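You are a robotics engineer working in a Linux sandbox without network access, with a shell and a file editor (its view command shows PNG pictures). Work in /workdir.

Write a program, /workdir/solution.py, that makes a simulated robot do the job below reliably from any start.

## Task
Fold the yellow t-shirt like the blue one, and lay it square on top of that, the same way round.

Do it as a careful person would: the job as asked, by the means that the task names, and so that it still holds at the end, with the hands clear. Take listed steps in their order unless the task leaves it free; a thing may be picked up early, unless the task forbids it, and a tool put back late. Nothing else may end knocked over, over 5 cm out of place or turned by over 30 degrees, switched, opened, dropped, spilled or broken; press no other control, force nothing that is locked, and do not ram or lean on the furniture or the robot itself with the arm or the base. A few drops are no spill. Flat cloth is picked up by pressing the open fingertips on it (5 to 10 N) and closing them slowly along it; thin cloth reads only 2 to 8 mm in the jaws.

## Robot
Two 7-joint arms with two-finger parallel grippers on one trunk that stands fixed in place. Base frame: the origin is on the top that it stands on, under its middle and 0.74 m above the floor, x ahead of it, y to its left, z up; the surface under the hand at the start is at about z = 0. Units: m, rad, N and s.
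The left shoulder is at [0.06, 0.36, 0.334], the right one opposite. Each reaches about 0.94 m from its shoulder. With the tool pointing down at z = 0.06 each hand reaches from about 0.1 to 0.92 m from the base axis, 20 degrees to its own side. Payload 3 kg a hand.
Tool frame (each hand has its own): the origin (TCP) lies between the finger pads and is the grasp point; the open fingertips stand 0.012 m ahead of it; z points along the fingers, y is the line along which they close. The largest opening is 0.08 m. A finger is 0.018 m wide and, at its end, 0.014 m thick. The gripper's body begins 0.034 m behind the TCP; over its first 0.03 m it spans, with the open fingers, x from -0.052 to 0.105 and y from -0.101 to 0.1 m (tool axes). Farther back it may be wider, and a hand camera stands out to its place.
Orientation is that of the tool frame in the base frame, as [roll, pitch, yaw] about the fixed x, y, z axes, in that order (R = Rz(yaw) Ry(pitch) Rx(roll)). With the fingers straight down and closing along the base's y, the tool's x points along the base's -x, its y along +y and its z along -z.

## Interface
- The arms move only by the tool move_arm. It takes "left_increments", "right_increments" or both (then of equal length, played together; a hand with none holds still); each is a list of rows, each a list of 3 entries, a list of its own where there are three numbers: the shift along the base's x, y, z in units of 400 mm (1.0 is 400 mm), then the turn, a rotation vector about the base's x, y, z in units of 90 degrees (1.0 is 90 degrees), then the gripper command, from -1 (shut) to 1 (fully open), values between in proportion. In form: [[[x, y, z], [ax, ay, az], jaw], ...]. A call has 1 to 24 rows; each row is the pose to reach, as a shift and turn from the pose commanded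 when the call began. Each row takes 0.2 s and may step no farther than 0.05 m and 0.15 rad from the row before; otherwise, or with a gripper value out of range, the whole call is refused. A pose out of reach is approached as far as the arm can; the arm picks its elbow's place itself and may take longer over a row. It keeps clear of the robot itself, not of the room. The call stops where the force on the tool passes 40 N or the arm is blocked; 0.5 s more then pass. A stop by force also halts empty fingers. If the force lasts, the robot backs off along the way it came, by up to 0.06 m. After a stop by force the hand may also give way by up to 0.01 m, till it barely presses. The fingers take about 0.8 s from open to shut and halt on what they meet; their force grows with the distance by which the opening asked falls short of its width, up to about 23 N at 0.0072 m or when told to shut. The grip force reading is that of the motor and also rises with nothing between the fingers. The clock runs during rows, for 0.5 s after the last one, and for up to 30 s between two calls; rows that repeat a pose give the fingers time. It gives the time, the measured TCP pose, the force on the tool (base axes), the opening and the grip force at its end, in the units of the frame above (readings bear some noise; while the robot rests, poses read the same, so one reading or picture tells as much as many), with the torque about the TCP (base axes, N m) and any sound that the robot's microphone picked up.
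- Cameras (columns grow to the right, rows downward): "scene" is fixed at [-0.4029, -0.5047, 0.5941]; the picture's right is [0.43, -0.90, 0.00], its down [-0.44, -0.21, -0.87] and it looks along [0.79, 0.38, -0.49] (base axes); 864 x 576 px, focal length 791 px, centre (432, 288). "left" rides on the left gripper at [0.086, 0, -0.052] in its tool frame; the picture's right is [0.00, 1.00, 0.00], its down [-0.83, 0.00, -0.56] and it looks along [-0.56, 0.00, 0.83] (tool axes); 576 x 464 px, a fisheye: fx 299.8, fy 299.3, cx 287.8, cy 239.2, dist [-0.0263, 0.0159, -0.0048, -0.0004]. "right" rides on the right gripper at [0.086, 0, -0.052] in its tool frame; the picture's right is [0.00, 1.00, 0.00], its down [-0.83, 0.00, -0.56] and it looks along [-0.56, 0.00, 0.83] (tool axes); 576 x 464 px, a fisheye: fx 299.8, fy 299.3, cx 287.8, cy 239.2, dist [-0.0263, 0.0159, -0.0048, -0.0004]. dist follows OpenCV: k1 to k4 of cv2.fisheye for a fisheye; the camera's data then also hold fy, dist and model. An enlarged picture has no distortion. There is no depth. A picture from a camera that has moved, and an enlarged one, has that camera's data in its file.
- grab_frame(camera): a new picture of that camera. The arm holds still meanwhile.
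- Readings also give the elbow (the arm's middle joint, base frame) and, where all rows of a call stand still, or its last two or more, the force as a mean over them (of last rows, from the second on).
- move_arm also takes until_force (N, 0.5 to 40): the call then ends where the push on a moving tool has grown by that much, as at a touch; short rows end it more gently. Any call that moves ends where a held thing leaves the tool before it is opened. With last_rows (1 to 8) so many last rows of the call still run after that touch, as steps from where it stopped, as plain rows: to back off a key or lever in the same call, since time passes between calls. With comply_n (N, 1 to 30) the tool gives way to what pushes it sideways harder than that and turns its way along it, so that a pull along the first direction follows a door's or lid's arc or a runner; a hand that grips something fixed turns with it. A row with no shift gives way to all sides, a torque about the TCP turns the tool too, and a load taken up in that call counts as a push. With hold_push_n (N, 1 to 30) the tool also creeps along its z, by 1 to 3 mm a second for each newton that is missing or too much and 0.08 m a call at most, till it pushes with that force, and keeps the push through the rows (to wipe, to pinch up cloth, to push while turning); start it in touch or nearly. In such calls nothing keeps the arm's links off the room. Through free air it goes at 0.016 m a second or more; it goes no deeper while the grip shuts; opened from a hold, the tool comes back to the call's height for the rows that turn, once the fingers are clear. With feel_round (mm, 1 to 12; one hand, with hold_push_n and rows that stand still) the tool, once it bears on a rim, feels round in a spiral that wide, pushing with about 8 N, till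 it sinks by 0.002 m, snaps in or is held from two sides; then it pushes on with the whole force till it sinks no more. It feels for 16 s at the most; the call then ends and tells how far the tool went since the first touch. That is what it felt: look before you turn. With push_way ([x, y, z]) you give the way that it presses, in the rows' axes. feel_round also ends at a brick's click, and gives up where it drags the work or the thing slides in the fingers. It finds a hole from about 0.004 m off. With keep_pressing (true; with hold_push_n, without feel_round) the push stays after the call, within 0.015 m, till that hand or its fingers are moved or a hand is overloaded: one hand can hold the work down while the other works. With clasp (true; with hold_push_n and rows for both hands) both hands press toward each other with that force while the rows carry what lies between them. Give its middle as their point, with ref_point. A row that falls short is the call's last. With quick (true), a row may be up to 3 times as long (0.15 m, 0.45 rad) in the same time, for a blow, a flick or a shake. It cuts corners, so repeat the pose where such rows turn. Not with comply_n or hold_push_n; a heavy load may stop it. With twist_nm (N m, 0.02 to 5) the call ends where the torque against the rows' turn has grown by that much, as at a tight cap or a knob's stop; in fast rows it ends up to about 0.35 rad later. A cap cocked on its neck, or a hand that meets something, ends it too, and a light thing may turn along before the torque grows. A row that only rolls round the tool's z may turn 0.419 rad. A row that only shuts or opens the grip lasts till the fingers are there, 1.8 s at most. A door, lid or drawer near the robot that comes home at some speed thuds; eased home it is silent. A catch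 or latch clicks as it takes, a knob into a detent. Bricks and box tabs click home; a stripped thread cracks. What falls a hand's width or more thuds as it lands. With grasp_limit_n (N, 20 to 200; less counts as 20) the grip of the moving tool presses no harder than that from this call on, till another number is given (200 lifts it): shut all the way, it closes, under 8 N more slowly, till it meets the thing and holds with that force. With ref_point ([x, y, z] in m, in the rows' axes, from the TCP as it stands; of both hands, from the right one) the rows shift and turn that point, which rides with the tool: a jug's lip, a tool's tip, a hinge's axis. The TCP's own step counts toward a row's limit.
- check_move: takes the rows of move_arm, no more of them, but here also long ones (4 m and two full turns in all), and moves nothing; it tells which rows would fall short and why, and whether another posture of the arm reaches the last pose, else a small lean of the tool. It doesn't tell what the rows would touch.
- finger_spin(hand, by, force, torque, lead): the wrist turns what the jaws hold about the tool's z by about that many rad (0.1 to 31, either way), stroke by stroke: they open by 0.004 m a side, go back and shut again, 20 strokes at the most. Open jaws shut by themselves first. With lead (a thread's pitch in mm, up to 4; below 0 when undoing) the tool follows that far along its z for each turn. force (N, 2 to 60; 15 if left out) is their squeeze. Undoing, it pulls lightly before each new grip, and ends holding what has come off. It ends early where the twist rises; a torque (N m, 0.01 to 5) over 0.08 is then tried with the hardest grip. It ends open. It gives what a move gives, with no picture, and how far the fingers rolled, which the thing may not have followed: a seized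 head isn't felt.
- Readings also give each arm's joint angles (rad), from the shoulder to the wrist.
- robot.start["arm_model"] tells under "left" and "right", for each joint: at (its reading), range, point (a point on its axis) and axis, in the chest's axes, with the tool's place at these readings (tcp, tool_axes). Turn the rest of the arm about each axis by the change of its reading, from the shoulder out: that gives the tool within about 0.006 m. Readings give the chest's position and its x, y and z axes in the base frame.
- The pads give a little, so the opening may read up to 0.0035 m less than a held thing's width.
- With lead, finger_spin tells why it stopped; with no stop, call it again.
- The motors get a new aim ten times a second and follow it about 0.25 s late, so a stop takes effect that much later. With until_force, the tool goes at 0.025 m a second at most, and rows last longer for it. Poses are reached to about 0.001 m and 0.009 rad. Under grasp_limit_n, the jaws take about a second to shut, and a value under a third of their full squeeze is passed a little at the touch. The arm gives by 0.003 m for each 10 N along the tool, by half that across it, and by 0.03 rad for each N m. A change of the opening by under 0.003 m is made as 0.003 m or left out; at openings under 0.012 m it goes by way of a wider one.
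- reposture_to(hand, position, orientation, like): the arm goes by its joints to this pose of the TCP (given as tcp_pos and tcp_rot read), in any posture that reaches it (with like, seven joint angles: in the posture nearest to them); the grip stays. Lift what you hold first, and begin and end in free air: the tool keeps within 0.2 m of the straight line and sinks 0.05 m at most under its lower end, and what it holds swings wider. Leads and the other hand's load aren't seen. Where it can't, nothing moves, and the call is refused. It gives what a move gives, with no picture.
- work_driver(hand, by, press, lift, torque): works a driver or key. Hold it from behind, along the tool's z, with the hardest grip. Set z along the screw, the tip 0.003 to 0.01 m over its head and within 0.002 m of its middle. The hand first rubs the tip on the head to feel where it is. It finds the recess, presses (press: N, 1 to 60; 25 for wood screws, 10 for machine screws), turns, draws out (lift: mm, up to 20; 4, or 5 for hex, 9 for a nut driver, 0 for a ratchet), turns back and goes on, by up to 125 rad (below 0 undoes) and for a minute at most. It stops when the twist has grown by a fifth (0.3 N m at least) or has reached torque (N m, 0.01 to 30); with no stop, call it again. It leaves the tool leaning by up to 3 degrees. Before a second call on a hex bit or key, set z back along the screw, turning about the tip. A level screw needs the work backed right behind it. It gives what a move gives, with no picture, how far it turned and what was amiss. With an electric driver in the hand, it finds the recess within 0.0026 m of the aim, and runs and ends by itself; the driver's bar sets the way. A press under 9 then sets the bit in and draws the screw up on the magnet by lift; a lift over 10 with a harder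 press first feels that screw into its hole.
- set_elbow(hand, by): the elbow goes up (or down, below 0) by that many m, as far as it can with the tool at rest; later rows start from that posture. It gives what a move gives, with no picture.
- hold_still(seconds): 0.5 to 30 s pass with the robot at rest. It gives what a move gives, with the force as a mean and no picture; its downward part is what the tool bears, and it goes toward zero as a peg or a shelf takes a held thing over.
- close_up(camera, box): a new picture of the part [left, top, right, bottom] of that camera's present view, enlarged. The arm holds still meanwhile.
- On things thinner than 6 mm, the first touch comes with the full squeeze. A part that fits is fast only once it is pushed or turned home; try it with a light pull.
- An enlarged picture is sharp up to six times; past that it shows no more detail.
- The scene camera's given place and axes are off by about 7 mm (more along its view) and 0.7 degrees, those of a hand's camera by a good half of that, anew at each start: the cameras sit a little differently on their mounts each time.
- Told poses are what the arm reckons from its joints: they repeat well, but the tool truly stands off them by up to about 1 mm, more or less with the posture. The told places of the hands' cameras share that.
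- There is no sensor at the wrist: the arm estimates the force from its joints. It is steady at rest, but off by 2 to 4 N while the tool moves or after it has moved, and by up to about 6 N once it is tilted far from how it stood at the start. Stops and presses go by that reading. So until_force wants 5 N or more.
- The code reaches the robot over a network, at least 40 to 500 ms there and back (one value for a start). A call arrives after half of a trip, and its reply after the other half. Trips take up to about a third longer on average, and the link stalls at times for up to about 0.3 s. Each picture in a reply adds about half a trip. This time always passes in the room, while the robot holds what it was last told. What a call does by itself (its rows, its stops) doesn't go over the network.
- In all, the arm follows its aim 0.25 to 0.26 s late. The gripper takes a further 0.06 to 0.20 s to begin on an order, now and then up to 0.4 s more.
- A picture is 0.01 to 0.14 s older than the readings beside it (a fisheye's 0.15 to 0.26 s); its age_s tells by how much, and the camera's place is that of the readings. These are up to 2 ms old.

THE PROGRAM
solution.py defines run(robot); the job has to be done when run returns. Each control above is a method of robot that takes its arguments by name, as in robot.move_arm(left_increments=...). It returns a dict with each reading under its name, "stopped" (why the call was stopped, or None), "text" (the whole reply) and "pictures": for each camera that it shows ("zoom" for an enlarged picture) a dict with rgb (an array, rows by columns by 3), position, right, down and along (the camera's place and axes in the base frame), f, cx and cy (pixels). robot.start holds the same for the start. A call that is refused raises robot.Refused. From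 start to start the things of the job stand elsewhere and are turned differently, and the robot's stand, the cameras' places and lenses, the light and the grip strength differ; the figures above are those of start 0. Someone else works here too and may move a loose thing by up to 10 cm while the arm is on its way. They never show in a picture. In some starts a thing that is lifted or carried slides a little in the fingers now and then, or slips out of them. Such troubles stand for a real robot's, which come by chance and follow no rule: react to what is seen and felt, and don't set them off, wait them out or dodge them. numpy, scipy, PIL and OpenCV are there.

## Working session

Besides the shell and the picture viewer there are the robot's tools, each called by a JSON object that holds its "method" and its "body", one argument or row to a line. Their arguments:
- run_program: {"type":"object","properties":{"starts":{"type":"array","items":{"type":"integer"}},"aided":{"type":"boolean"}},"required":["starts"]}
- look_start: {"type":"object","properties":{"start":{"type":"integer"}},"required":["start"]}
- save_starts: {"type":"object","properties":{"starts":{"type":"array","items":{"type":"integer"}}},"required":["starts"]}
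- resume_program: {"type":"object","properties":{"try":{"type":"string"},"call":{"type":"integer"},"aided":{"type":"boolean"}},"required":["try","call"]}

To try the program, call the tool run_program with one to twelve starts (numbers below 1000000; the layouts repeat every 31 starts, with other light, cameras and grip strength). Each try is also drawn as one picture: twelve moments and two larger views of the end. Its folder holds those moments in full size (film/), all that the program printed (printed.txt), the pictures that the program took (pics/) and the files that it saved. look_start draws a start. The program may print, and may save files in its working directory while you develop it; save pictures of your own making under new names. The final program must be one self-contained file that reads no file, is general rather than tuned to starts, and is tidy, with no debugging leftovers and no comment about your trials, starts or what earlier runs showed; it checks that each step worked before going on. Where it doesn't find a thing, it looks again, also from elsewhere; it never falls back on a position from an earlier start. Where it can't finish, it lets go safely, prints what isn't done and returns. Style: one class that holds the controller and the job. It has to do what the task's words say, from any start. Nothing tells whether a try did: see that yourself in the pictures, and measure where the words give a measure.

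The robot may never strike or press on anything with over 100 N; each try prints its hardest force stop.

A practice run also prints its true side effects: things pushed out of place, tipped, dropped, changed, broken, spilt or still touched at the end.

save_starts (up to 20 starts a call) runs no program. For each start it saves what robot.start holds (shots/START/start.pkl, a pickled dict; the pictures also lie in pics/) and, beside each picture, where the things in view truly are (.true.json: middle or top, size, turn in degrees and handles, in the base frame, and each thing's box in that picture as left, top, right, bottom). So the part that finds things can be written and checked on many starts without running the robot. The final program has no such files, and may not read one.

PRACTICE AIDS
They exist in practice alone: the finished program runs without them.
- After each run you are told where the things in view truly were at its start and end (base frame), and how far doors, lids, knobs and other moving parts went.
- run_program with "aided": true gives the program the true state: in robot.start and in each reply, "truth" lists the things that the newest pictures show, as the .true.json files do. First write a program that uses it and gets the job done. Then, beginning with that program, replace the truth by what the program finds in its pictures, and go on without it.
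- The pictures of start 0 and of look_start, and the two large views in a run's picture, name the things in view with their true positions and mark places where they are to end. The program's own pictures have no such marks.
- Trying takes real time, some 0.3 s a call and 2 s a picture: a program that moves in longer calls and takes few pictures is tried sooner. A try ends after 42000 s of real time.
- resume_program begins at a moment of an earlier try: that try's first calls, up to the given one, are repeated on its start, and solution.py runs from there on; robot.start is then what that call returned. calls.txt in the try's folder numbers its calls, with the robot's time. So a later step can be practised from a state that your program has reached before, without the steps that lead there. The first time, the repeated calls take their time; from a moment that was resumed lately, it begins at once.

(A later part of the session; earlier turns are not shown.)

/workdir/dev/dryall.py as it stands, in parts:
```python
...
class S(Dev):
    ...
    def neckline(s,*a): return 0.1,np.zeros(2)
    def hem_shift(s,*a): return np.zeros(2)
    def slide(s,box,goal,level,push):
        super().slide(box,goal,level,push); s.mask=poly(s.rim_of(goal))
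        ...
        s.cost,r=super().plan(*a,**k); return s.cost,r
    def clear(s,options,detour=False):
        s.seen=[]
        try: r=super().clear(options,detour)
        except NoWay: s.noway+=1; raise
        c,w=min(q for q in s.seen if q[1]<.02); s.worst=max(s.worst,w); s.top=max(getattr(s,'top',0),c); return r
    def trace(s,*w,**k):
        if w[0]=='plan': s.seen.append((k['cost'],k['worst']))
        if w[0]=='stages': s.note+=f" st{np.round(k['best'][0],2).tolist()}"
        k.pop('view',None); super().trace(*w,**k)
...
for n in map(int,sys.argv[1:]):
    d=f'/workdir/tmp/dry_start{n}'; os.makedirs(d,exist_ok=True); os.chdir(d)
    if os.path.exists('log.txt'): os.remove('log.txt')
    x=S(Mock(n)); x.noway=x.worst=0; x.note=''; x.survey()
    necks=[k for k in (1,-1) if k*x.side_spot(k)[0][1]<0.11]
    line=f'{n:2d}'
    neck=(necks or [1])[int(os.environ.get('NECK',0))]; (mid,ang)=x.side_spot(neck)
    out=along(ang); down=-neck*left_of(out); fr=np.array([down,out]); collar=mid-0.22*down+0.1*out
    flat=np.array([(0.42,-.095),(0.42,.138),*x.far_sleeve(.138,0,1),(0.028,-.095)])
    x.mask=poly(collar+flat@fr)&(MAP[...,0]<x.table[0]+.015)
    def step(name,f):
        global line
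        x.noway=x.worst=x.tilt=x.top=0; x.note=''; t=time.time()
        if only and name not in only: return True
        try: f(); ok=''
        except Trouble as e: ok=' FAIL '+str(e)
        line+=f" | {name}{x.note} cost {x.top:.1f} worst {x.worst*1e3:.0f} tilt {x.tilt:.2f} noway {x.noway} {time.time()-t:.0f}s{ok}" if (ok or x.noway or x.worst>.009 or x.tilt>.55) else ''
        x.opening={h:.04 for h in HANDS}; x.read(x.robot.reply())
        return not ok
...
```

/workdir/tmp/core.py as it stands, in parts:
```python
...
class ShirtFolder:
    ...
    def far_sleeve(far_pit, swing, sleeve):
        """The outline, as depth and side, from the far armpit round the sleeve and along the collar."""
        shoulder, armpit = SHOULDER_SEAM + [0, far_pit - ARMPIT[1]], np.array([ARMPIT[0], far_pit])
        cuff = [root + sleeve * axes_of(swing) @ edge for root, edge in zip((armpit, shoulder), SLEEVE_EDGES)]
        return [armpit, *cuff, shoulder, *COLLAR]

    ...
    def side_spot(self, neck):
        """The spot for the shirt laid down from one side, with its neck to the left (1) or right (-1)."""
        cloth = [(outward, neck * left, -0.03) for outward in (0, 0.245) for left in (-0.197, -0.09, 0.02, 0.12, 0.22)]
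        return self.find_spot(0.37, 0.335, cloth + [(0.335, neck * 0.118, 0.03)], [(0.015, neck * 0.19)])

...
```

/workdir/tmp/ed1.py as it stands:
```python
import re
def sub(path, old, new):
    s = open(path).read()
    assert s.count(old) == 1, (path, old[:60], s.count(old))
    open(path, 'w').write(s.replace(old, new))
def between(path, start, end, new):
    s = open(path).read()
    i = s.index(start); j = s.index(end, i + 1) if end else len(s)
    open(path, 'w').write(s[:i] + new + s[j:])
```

```bash
cd /workdir; python - <<'EOF'
import sys; sys.path.insert(0,'/workdir/tmp')
from ed1 import *
D='/workdir/dev/dryall.py'
sub(D,"necks=[k for k in (1,-1) if k*x.side_spot(k)[0][1]<0.11]","necks=sorted((k for k in (1,-1) if x.side_spot(k).cost<x.side_spot(-k).cost+.02),key=lambda k:x.side_spot(k).cost)")
sub(D,"(mid,ang)=x.side_spot(neck)","(mid,ang,_)=x.side_spot(neck)")
sub(D,"collar=mid-0.22*down+0.1*out","collar=mid-0.233*down+0.095*out")
sub(D,"flat=np.array([(0.42,-.095),(0.42,.138),*x.far_sleeve(.138,0,1)","flat=np.array([(0.425,-.095),(0.425,.15),*x.far_sleeve(.15,0,1)")
sub(D,"        if w[0]=='stages':","""        if w[0]=='film': return
        if w[0]=='folding': s.note+=f" off {np.linalg.norm(k['off']):.3f} end {np.round(k['end'],1).tolist()} c {[round(float(c),1) for c,_ in s.seen]}"
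        if w[0]=='stages':""")
sub(D,"if (ok or x.noway or x.worst>.009 or x.tilt>.55) else ''","if (ok or x.noway or x.worst>.009 or x.tilt>.55 or name=='half') else ''")
sub(D,"    def hem_shift(s,*a): return np.zeros(2)\n","")
sub(D,"def clear(s,options,detour=False):","def clear(s,options,detour=False,**k):")
sub(D,"super().clear(options,detour)","super().clear(options,detour,**k)")
sub(D,"        c,w=min(q for q in s.seen if q[1]<.02); s.worst","        c,w=min(q for q in s.seen if q[1]<.02); s.note+=f' {c:.1f}'; s.worst")
EOF
cat dev/dryall.sh; export OMP_NUM_THREADS=1 OPENBLAS_NUM_THREADS=1; (ONLY=side,half python dev/dryall.py $(seq 0 2 30) > tmp/d1.txt 2>&1 &  ONLY=side,half python dev/dryall.py $(seq 1 2 29) > tmp/d2.txt 2>&1; wait); sort -n tmp/d1.txt tmp/d2.txt
```

```text
#!/bin/sh
cd /workdir; (python dev/dryall.py $(seq 0 2 30) > tmp/a.txt 2>&1 & python dev/dryall.py $(seq 1 2 30) > tmp/b.txt 2>&1; wait); cat tmp/a.txt tmp/b.txt | grep -v '^ \?[0-9]*$'
 0 | half 0.2 0.0 3.2 0.3 off 0.505 end [-0.0, -0.0, -0.0, 0.0] c [227.9, 1169.6, 523.0, 0.3] cost 3.2 worst 7 tilt 0.50 noway 0 4s
 1 | half 0.1 0.0 4.8 8.0 off 0.000 end [-0.4, 0.2, -0.3, -0.1] c [8.0] cost 8.0 worst 11 tilt 0.63 noway 0 2s
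 2 | half 0.1 0.0 3.1 0.1 off 0.331 end [0.0, 0.0, 0.0, 0.0] c [212.1, 224.9, 233.9, 0.1] cost 3.1 worst 3 tilt 0.75 noway 0 4s
 3 | half 0.1 0.0 4.7 2.3 off 0.000 end [-0.3, 0.2, -0.1, -0.1] c [2.3] cost 4.7 worst 2 tilt 0.61 noway 0 3s
 4 | half 0.1 0.0 3.8 12.7 off 0.000 end [-0.4, 0.6, -0.2, -0.2] c [12.7] cost 12.7 worst 19 tilt 0.65 noway 0 3s
 5 | half 0.1 0.0 2.1 13.8 off 0.000 end [0.5, -0.6, -0.4, -0.1] c [13.8] cost 13.8 worst 15 tilt 0.73 noway 0 3s
 6 | half 0.1 0.0 4.6 5.8 off 0.000 end [0.3, -0.1, -0.3, 0.1] c [5.8] cost 5.8 worst 5 tilt 0.56 noway 0 2s
 7 | half 0.1 0.0 2.1 8.0 off 0.000 end [0.6, -0.4, -0.6, -0.1] c [8.0] cost 8.0 worst 6 tilt 0.64 noway 0 3s
 8 | half 0.1 0.0 4.5 8.7 off 0.000 end [-0.4, 0.4, -0.5, -0.1] c [8.7] cost 8.7 worst 9 tilt 0.62 noway 0 2s
 9 | half 0.1 0.0 2.7 0.1 off 0.252 end [0.0, 0.0, 0.0, 0.0] c [374.1, 351.9, 339.3, 0.1] cost 2.7 worst 5 tilt 0.72 noway 0 4s
10 | half 0.1 0.0 4.5 7.1 off 0.522 end [-0.2, -0.0, 0.0, -0.2] c [3601.6, 2761.8, 814.4, 7.1] cost 7.1 worst 9 tilt 0.52 noway 0 4s
11 | half 0.1 0.0 3.9 12.0 off 0.000 end [-0.3, 0.3, -0.1, 0.0] c [12.0] cost 12.0 worst 5 tilt 0.55 noway 0 2s
12 | half 0.1 0.0 4.5 1.1 off 0.410 end [-0.2, 0.0, -0.0, -0.2] c [660.7, 31.1, 23.1, 1.1] cost 4.5 worst 3 tilt 0.62 noway 0 3s
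13 | half 0.1 0.0 3.2 1.8 off 0.000 end [-0.0, -0.0, 0.1, 0.1] c [1.8] cost 3.2 worst 6 tilt 0.44 noway 0 2s
14 | half 0.1 0.0 3.9 3.3 off 0.000 end [-0.3, 0.0, 0.3, -0.2] c [3.3] cost 3.9 worst 9 tilt 0.43 noway 0 2s
15 | half 0.1 0.0 4.3 5.2 off 0.000 end [-0.4, 0.5, -0.2, -0.1] c [5.2] cost 5.2 worst 7 tilt 0.60 noway 0 3s
16 | half 0.1 0.0 3.9 17.6 off 0.000 end [-0.2, 0.6, 0.1, 0.1] c [17.6] cost 17.6 worst 6 tilt 0.62 noway 0 3s
17 | half 0.1 0.0 3.8 17.0 off 0.000 end [-0.3, 0.6, -0.2, -0.0] c [17.0] cost 17.0 worst 7 tilt 0.63 noway 0 2s
18 | half 0.1 0.0 4.8 7.6 off 0.000 end [-0.4, 0.3, -0.1, -0.0] c [7.6] cost 7.6 worst 6 tilt 0.60 noway 0 3s
19 | half 0.1 0.0 11.9 5.0 off 0.000 end [-0.1, -0.0, -0.0, 0.2] c [5.0] cost 11.9 worst 14 tilt 0.77 noway 0 3s
20 | half 0.1 0.0 2.9 0.2 off 0.419 end [-0.0, 0.0, -0.0, -0.0] c [588.2, 492.7, 172.0, 0.2] cost 2.9 worst 4 tilt 0.50 noway 0 3s
21 | half 0.1 0.0 4.9 12.0 off 0.030 end [-0.4, 0.4, -0.2, -0.1] c [20.0, 16.4, 12.0] cost 12.0 worst 15 tilt 0.60 noway 0 3s
22 | half 0.1 0.0 4.5 16.4 off 0.000 end [-0.4, 0.5, -0.1, -0.0] c [16.4] cost 16.4 worst 14 tilt 0.54 noway 0 3s
23 | half 0.1 0.0 5.2 3.4 off 0.335 end [-0.5, -0.1, 0.2, -0.2] c [230.0, 196.1, 173.0, 3.4] cost 5.2 worst 3 tilt 0.67 noway 0 3s
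24 | half 0.1 0.0 3.8 7.1 off 0.000 end [-0.4, 0.5, -0.4, -0.2] c [7.1] cost 7.1 worst 9 tilt 0.64 noway 0 3s
25 | half 0.2 0.0 6.4 2.8 off 0.328 end [-0.5, -0.1, 0.2, -0.1] c [251.4, 218.0, 140.4, 2.8] cost 6.4 worst 7 tilt 0.65 noway 0 4s
26 | half 0.1 0.0 3.0 5.5 off 0.000 end [0.2, -0.1, -0.4, -0.0] c [5.5] cost 5.5 worst 5 tilt 0.45 noway 0 2s
27 | half 0.1 0.0 4.8 13.0 off 0.000 end [-0.4, 0.4, -0.1, -0.1] c [13.0] cost 13.0 worst 15 tilt 0.55 noway 0 2s
28 | half 0.1 0.0 5.2 cost 5.2 worst 2 tilt 0.71 noway 1 3s FAIL no clear way for the arms
29 | half 0.1 0.0 5.2 3.7 off 0.012 end [-0.3, 0.3, -0.1, 0.2] c [15.1, 3.7] cost 5.2 worst 4 tilt 0.57 noway 0 3s
30 | half 0.1 0.0 3.8 9.8 off 0.000 end [-0.2, 0.5, -0.1, 0.0] c [9.8] cost 9.8 worst 3 tilt 0.64 noway 0 2s
```

```bash
cd /workdir; for n in 2 9 23 25 28 4 22 27; do echo "== $n"; sed -n '/ half /,$p' tmp/dry_start$n/log.txt | grep -v "press\|<left>\|<right>" | cut -c1-420; done
```

```text
== 2
  25.4     2 half length=0.413 top=0.039 ends=[0.014 0.013] span=0.156
  25.4     4 plan cost=3.065 worst=0.003
  38.7     4 pinched l:[ 0.207 -0.158  0.015  0.118 -0.111 -0.1  ] F[0, 0, np.float64(8.399999741725704)] w=0.004 q=[1.5, 0.6, -0.2, 2.3, 0.0, 0.2, 1.5] r:[ 0.362 -0.142  0.015  3.011 -0.421  0.1  ] F[0, 0, np.float64(8.400000621404741)] w=0.004 q=[1.0, 0.5, -0.4, 2.5, 0.6, 0.7, -2.9]
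  46.7     5   faults [(4, 'l.joint', 0.013), (5, 'l.joint', 0.058), (5, 'l.wall', 0.137), (5, 'l.self', 0.049), (6, 'l.joint', 0.054), (6, 'l.self', 0.043), (7, 'l.joint', 0.045), (7, 'l.self', 0.007), (8, 'l.joint', 0.038), (8, 'l.wall', 0.013), (8, 'l.self', 0.007)] {'left': [[0.28, 0.4, 0.48, -2.09, 0.44, -0.64], [0.24, 0.43, 0.1, -1.59, -0.54, -0.34]], 'right': [[0.2, 0.27, 0.48, 1.03, -0.26, -0.03], [0.16, 0.29
  46.7     5 plan cost=212.106 worst=0.111
  46.7     5   faults [(3, 'arms', 0.006), (4, 'arms', 0.027), (5, 'l.joint', 0.044), (5, 'l.wall', 0.152), (5, 'l.self', 0.028), (6, 'l.joint', 0.041), (6, 'l.wall', 0.02), (6, 'l.self', 0.027), (7, 'l.joint', 0.03), (7, 'l.wall', 0.011), (7, 'l.self', 0.007), (8, 'l.joint', 0.027), (8, 'l.wall', 0.02), (8, 'l.self', 0.009), (8, 'arms', 0.006)] {'left': [[0.29, 0.4, 0.48, -2.18, 0.35, -0.58], [0.25, 0.42, 0.1, -1.79
  46.7     5 plan cost=224.88 worst=0.114
  46.7     6   faults [(4, 'l.wall', 0.015), (4, 'arms', 0.025), (5, 'l.joint', 0.029), (5, 'l.wall', 0.16), (5, 'l.self', 0.022), (6, 'l.joint', 0.026), (6, 'l.wall', 0.039), (6, 'l.self', 0.021), (7, 'l.joint', 0.013), (7, 'l.wall', 0.028), (7, 'l.self', 0.018), (8, 'l.joint', 0.012), (8, 'l.wall', 0.028), (8, 'l.self', 0.011)] {'left': [[0.31, 0.4, 0.48, -2.22, 0.35, -0.49], [0.27, 0.42, 0.1, -2.09, -0.57, 0.03]],
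  46.7     6 plan cost=233.929 worst=0.109
  46.7     6 plan cost=0.08 worst=0.0
  46.7     6 folding off=[ 0.081 -0.321] pile=[0.299 0.301 2.607 0.207 0.173] end=[0. 0. 0. 0.]
== 9
  25.2     3 half length=0.413 top=0.039 ends=[0.014 0.013] span=0.156
  25.2     4 plan cost=2.736 worst=0.005
  38.1     4 pinched l:[ 0.207 -0.158  0.015  0.123 -0.07  -0.1  ] F[0, 0, np.float64(8.39999992770323)] w=0.004 q=[1.5, 0.6, -0.2, 2.3, 0.2, 0.2, 1.3] r:[ 0.362 -0.142  0.015  3.109 -0.393  0.1  ] F[0, 0, np.float64(8.400000053895702)] w=0.004 q=[1.0, 0.4, -0.4, 2.5, 0.5, 0.7, -3.0]
  44.9     5   faults [(1, 'l.wall', 0.011), (2, 'l.wall', 0.01), (4, 'l.joint', 0.01), (4, 'l.wall', 0.014), (4, 'arms', 0.02), (5, 'l.joint', 0.067), (5, 'l.wall', 0.123), (5, 'l.self', 0.029), (6, 'l.joint', 0.066), (6, 'l.wall', 0.074), (6, 'l.self', 0.047), (7, 'l.joint', 0.052), (7, 'l.wall', 0.028), (7, 'l.self', 0.046), (8, 'l.joint', 0.051), (8, 'l.self', 0.009)] {'left': [[0.28, 0.36, 0.48, -1.24, 0.68, -0.
  44.9     5 plan cost=374.104 worst=0.106
  44.9     6   faults [(1, 'arms', 0.007), (2, 'arms', 0.007), (4, 'l.joint', 0.007), (4, 'arms', 0.016), (5, 'l.joint', 0.063), (5, 'l.wall', 0.117), (5, 'l.self', 0.031), (6, 'l.joint', 0.062), (6, 'l.wall', 0.089), (6, 'l.self', 0.051), (7, 'l.joint', 0.048), (7, 'l.wall', 0.039), (7, 'l.self', 0.046), (8, 'l.joint', 0.047), (8, 'l.wall', 0.029), (8, 'l.self', 0.011)] {'left': [[0.29, 0.36, 0.48, -1.26, 0.7, -0.66
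  44.9     6 plan cost=351.903 worst=0.111
  44.9     6   faults [(1, 'l.wall', 0.008), (4, 'arms', 0.017), (5, 'l.joint', 0.06), (5, 'l.wall', 0.122), (5, 'l.self', 0.024), (6, 'l.joint', 0.059), (6, 'l.wall', 0.094), (6, 'l.self', 0.041), (7, 'l.joint', 0.044), (7, 'l.wall', 0.036), (7, 'l.self', 0.037), (8, 'l.joint', 0.044), (8, 'l.self', 0.01)] {'left': [[0.31, 0.35, 0.48, -1.22, 0.54, -0.39], [0.26, 0.35, 0.1, -1.65, -0.81, -0.18]], 'right': [[0.33, 0.2
  44.9     6 plan cost=339.276 worst=0.109
  44.9     6 plan cost=0.08 worst=0.0
  44.9     6 folding off=[ 0.023 -0.251] pile=[ 0.357  0.291 -3.005  0.205  0.17 ] end=[0. 0. 0. 0.]
== 23
  27.1     2 half length=0.413 top=0.039 ends=[0.014 0.013] span=0.156
  27.1     4 plan cost=5.214 worst=0.003
  35.5     4 pinched l:[ 0.217 -0.138  0.015 -0.171 -0.173 -0.099] F[0, 0, np.float64(8.399999755884211)] w=0.004 q=[0.9, 0.6, 0.2, 2.3, -1.0, 0.2, 1.9] r:[ 0.372 -0.122  0.015 -0.025  0.715 -0.1  ] F[0, 0, np.float64(8.399999952424995)] w=0.004 q=[-0.1, 0.7, 0.6, 2.2, -0.1, 1.0, 0.6]
  43.3     4   faults [(0, 'arms', 0.012), (1, 'l.wall', 0.017), (1, 'arms', 0.01), (2, 'l.wall', 0.014), (3, 'r.mast', 0.013), (4, 'r.mast', 0.013), (5, 'r.mast', 0.012), (6, 'r.mast', 0.102), (6, 'arms', 0.084), (7, 'l.self', 0.006), (7, 'r.joint', 0.007), (7, 'r.wall', 0.012), (7, 'r.mast', 0.077), (7, 'arms', 0.026), (8, 'l.joint', 0.007), (8, 'r.joint', 0.006), (8, 'r.wall', 0.046), (8, 'r.mast', 0.061), (8, 'ar
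  43.3     4 plan cost=229.972 worst=0.093
  43.3     5   faults [(0, 'l.wall', 0.007), (0, 'arms', 0.016), (1, 'l.wall', 0.01), (1, 'arms', 0.017), (2, 'l.wall', 0.008), (3, 'r.mast', 0.007), (4, 'r.mast', 0.006), (6, 'r.mast', 0.064), (6, 'arms', 0.049), (7, 'r.mast', 0.106), (7, 'arms', 0.081), (8, 'l.joint', 0.01), (8, 'r.joint', 0.008), (8, 'r.wall', 0.044), (8, 'r.mast', 0.07), (8, 'arms', 0.052)] {'left': [[0.22, 0.26, 0.48, -2.08, 0.16, -0.94], [0.19,
  43.3     5 plan cost=196.129 worst=0.088
  43.3     5   faults [(1, 'l.wall', 0.008), (1, 'arms', 0.007), (2, 'l.wall', 0.007), (2, 'r.wall', 0.014), (3, 'r.wall', 0.014), (3, 'r.mast', 0.006), (4, 'r.mast', 0.007), (5, 'r.mast', 0.009), (6, 'r.mast', 0.063), (6, 'arms', 0.036), (7, 'l.table', 0.009), (7, 'r.mast', 0.1), (7, 'r.table', 0.027), (7, 'arms', 0.052), (8, 'r.wall', 0.037), (8, 'r.mast', 0.062), (8, 'r.table', 0.018), (8, 'arms', 0.033)] {'left':
  43.3     5 plan cost=172.956 worst=0.08
  43.3     6 plan cost=3.449 worst=0.002
  43.3     6 folding off=[ 0.133 -0.308] pile=[0.247 0.168 2.696 0.202 0.169] end=[-0.456 -0.141  0.205 -0.236]
== 25
  26.6     3 half length=0.413 top=0.039 ends=[0.014 0.013] span=0.156
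  26.6     4   faults [(2, 'l.joint', 0.013), (2, 'r.table', 0.018), (2, 'arms', 0.018), (3, 'l.joint', 0.01), (3, 'r.table', 0.009), (3, 'arms', 0.013), (7, 'l.wall', 0.008)] {'right': [[0.43, -0.21, 0.31, 2.77, 0.18, -0.2], [0.36, 0.01, 0.5, 1.04, -0.29, 0.0]], 'left': [[0.31, 0.05, 0.3, 0.07, 0.24, -0.02], [0.44, 0.15, 0.5, -2.09, -0.05, -0.13]]}
  26.6     5 plan cost=6.435 worst=0.007
  35.4     5 pinched l:[ 0.177 -0.178  0.015 -0.282 -0.219 -0.099] F[0, 0, np.float64(8.399999487874972)] w=0.004 q=[1.1, 0.6, 0.2, 2.2, -1.1, 0.3, 2.0] r:[ 0.332 -0.162  0.015 -0.016  0.714 -0.099] F[0, 0, np.float64(8.39999977918628)] w=0.004 q=[-0.2, 0.6, 0.6, 2.4, -0.1, 0.9, 0.6]
  43.8     5   faults [(1, 'l.wall', 0.021), (1, 'r.mast', 0.014), (2, 'l.wall', 0.017), (2, 'r.mast', 0.013), (2, 'arms', 0.008), (3, 'r.mast', 0.006), (5, 'r.mast', 0.08), (6, 'r.mast', 0.128), (6, 'arms', 0.06), (7, 'l.table', 0.012), (7, 'r.mast', 0.046), (7, 'arms', 0.057), (8, 'l.table', 0.012), (8, 'r.wall', 0.016), (8, 'r.mast', 0.045), (8, 'arms', 0.046)] {'left': [[0.2, 0.27, 0.48, -2.02, 0.26, -1.29], [0.1
  43.8     5 plan cost=251.399 worst=0.119
  43.8     6   faults [(1, 'l.wall', 0.007), (2, 'arms', 0.006), (5, 'r.mast', 0.053), (6, 'r.mast', 0.108), (6, 'arms', 0.058), (7, 'r.mast', 0.05), (7, 'arms', 0.032), (8, 'l.table', 0.009), (8, 'r.wall', 0.013), (8, 'r.mast', 0.045), (8, 'arms', 0.047)] {'left': [[0.21, 0.26, 0.48, -1.97, 0.21, -1.26], [0.17, 0.28, 0.1, -1.8, -0.31, -0.96]], 'right': [[0.13, 0.13, 0.48, -1.51, 0.58, -0.56], [0.09, 0.15, 0.1, -0.99
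  43.8     6 plan cost=218.001 worst=0.098
  43.8     6   faults [(1, 'arms', 0.01), (2, 'arms', 0.008), (6, 'l.table', 0.007), (6, 'r.mast', 0.066), (6, 'r.table', 0.008), (6, 'arms', 0.021), (7, 'l.table', 0.008), (7, 'r.wall', 0.045), (7, 'r.mast', 0.102), (7, 'r.table', 0.024), (7, 'arms', 0.055), (8, 'r.wall', 0.055), (8, 'r.mast', 0.045), (8, 'r.table', 0.026), (8, 'arms', 0.018)] {'left': [[0.22, 0.25, 0.48, -2.15, 0.11, -1.09], [0.18, 0.27, 0.1, -1.77
  43.8     6 plan cost=140.412 worst=0.081
  43.8     7 plan cost=2.779 worst=0.002
  43.8     7 folding off=[ 0.159 -0.287] pile=[0.221 0.167 2.608 0.205 0.172] end=[-0.482 -0.076  0.174 -0.095]
== 28
  31.3     2 half length=0.412 top=0.04 ends=[0.014 0.015] span=0.156
  31.3     4 plan cost=5.167 worst=0.002
  44.4     4 pinched l:[ 0.422  0.12   0.015 -3.058 -0.409  0.1  ] F[0, 0, np.float64(8.400000161219726)] w=0.004 q=[1.1, 0.6, -0.5, 2.3, 0.9, 0.8, -3.2] r:[0.266 0.111 0.015 3.231 0.618 0.1  ] F[0, 0, np.float64(8.399999835103385)] w=0.004 q=[0.8, 0.6, 0.4, 2.2, -1.5, 0.8, -0.7]
  51.0     4   faults [(0, 'l.lag', 0.014), (0, 'r.joint', 0.011), (1, 'r.joint', 0.011), (2, 'l.joint', 0.04), (2, 'r.joint', 0.011), (3, 'l.joint', 0.121), (3, 'l.lag', 0.042), (3, 'arms', 0.045), (4, 'l.joint', 0.061), (4, 'l.lag', 0.01), (4, 'r.joint', 0.014), (4, 'arms', 0.047), (5, 'r.joint', 0.014), (7, 'l.joint', 0.011), (8, 'l.joint', 0.046)] {'left': [[0.37, -0.48, 0.48, -1.68, -0.82, 0.61], [0.41, -0.49, 0
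  51.0     4 plan cost=108.089 worst=0.057
  51.0     4   faults [(0, 'l.lag', 0.015), (0, 'r.joint', 0.01), (1, 'l.joint', 0.069), (1, 'l.lag', 0.1), (1, 'r.joint', 0.012), (2, 'l.joint', 0.109), (2, 'l.lag', 0.036), (2, 'r.joint', 0.01), (2, 'arms', 0.007), (3, 'l.joint', 0.041), (3, 'arms', 0.059), (4, 'l.joint', 0.012), (4, 'r.joint', 0.013), (4, 'arms', 0.051), (5, 'r.joint', 0.014), (7, 'l.joint', 0.058), (7, 'l.lag', 0.008), (7, 'l.table', 0.035), (7, 
  51.0     4 plan cost=132.05 worst=0.058
  51.0     5   faults [(0, 'l.lag', 0.022), (0, 'r.joint', 0.01), (1, 'l.joint', 0.031), (1, 'r.joint', 0.012), (2, 'r.joint', 0.011), (3, 'l.joint', 0.031), (3, 'r.joint', 0.007), (3, 'arms', 0.044), (4, 'l.joint', 0.106), (4, 'r.joint', 0.013), (4, 'arms', 0.044), (5, 'l.joint', 0.146), (5, 'r.joint', 0.012), (6, 'l.joint', 0.134), (6, 'l.table', 0.006), (7, 'l.joint', 0.068), (7, 'l.lag', 0.019), (8, 'l.joint', 0.
  51.0     5 plan cost=129.579 worst=0.082
  51.0     5   faults [(0, 'r.joint', 0.027), (1, 'r.joint', 0.03), (2, 'r.joint', 0.029), (3, 'r.joint', 0.015), (3, 'arms', 0.012), (4, 'r.joint', 0.024), (4, 'arms', 0.014), (5, 'r.joint', 0.103), (6, 'r.joint', 0.123), (7, 'r.joint', 0.128), (8, 'r.joint', 0.128)] {'left': [[0.47, -0.04, 0.43, -1.81, -0.37, 0.0], [0.51, -0.05, 0.06, -1.81, -0.37, 0.0]], 'right': [[0.43, -0.19, 0.43, 4.25, 0.36, -0.07], [0.47, -0.
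  51.0     5 plan cost=495.026 worst=0.108
== 4
  26.9     3 half length=0.413 top=0.039 ends=[0.014 0.013] span=0.156
  26.9     5 plan cost=3.763 worst=0.002
  39.8     5 pinched l:[ 0.217 -0.138  0.015 -2.997  0.513  0.1  ] F[0, 0, np.float64(8.399997998506468)] w=0.004 q=[1.6, 0.6, -0.2, 2.2, -1.1, 0.4, -0.6] r:[ 0.372 -0.122  0.015  3.194 -0.395  0.1  ] F[0, 0, np.float64(8.400000017804322)] w=0.004 q=[0.6, 0.4, 0.0, 2.4, 0.2, 0.7, -2.8]
  46.2     5   faults [(0, 'arms', 0.007), (1, 'arms', 0.026), (2, 'arms', 0.01), (4, 'arms', 0.007), (7, 'l.table', 0.022), (7, 'l.self', 0.01), (7, 'arms', 0.008), (8, 'l.table', 0.02), (8, 'l.self', 0.007), (8, 'arms', 0.007)] {'left': [[0.2, 0.29, 0.48, -4.57, -0.43, -0.17], [0.16, 0.27, 0.1, -4.24, -0.52, 0.79]], 'right': [[0.26, 0.15, 0.48, 1.96, -0.89, 0.03], [0.22, 0.13, 0.1, 1.96, -0.13, -0.13]]}
  46.2     5 plan cost=12.707 worst=0.019
  46.2     5 folding off=[0. 0.] pile=[ 0.299  0.245 -2.747  0.203  0.17 ] end=[-0.423  0.554 -0.226 -0.203]
== 22
  25.2     3 half length=0.413 top=0.039 ends=[0.014 0.013] span=0.156
  25.2     5 plan cost=4.478 worst=0.002
  37.5     5 pinched l:[ 0.207 -0.158  0.015 -2.974  0.471  0.1  ] F[0, 0, np.float64(8.399999901647945)] w=0.004 q=[1.6, 0.6, -0.3, 2.2, -0.9, 0.4, -0.7] r:[ 0.362 -0.142  0.015  3.179 -0.388  0.1  ] F[0, 0, np.float64(8.399999998030097)] w=0.004 q=[0.6, 0.4, 0.0, 2.5, 0.2, 0.6, -2.8]
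  44.9     5   faults [(0, 'arms', 0.009), (1, 'l.wall', 0.009), (1, 'arms', 0.01), (2, 'l.wall', 0.008), (7, 'l.joint', 0.012), (7, 'l.table', 0.016), (8, 'l.joint', 0.011), (8, 'l.table', 0.015)] {'left': [[0.22, 0.32, 0.48, -4.65, -1.16, 0.67], [0.17, 0.32, 0.1, -4.32, -0.63, 0.7]], 'right': [[0.2, 0.16, 0.48, 1.39, -0.77, 0.05], [0.16, 0.17, 0.1, 1.44, -0.2, -0.03]]}
  44.9     5 plan cost=16.411 worst=0.014
  44.9     5 folding off=[0. 0.] pile=[0.278 0.235 3.037 0.204 0.171] end=[-0.423  0.489 -0.125 -0.021]
== 27
  27.3     2 half length=0.413 top=0.039 ends=[0.014 0.013] span=0.156
  27.3     3 plan cost=4.811 worst=0.004
  39.8     3 pinched l:[ 0.217 -0.138  0.015 -2.959  0.456  0.1  ] F[0, 0, np.float64(8.399999778973534)] w=0.004 q=[1.7, 0.6, -0.4, 2.3, -0.8, 0.3, -0.8] r:[ 0.372 -0.122  0.015  3.176 -0.401  0.1  ] F[0, 0, np.float64(8.399999992479662)] w=0.004 q=[0.6, 0.4, -0.0, 2.4, 0.2, 0.7, -2.8]
  47.2     4   faults [(0, 'arms', 0.008), (1, 'l.wall', 0.006), (1, 'arms', 0.014), (2, 'arms', 0.009), (6, 'arms', 0.007), (7, 'l.joint', 0.016), (7, 'l.table', 0.01), (8, 'l.joint', 0.015), (8, 'l.table', 0.01)] {'left': [[0.21, 0.26, 0.48, -3.96, -0.95, -0.13], [0.17, 0.26, 0.1, -4.37, -0.61, 0.63]], 'right': [[0.2, 0.1, 0.48, 1.47, -0.84, -0.05], [0.16, 0.1, 0.1, 1.49, -0.27, -0.02]]}
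  47.2     4 plan cost=13.017 worst=0.015
  47.2     4 folding off=[0. 0.] pile=[0.277 0.176 3.089 0.199 0.166] end=[-0.386  0.373 -0.11  -0.126]
```

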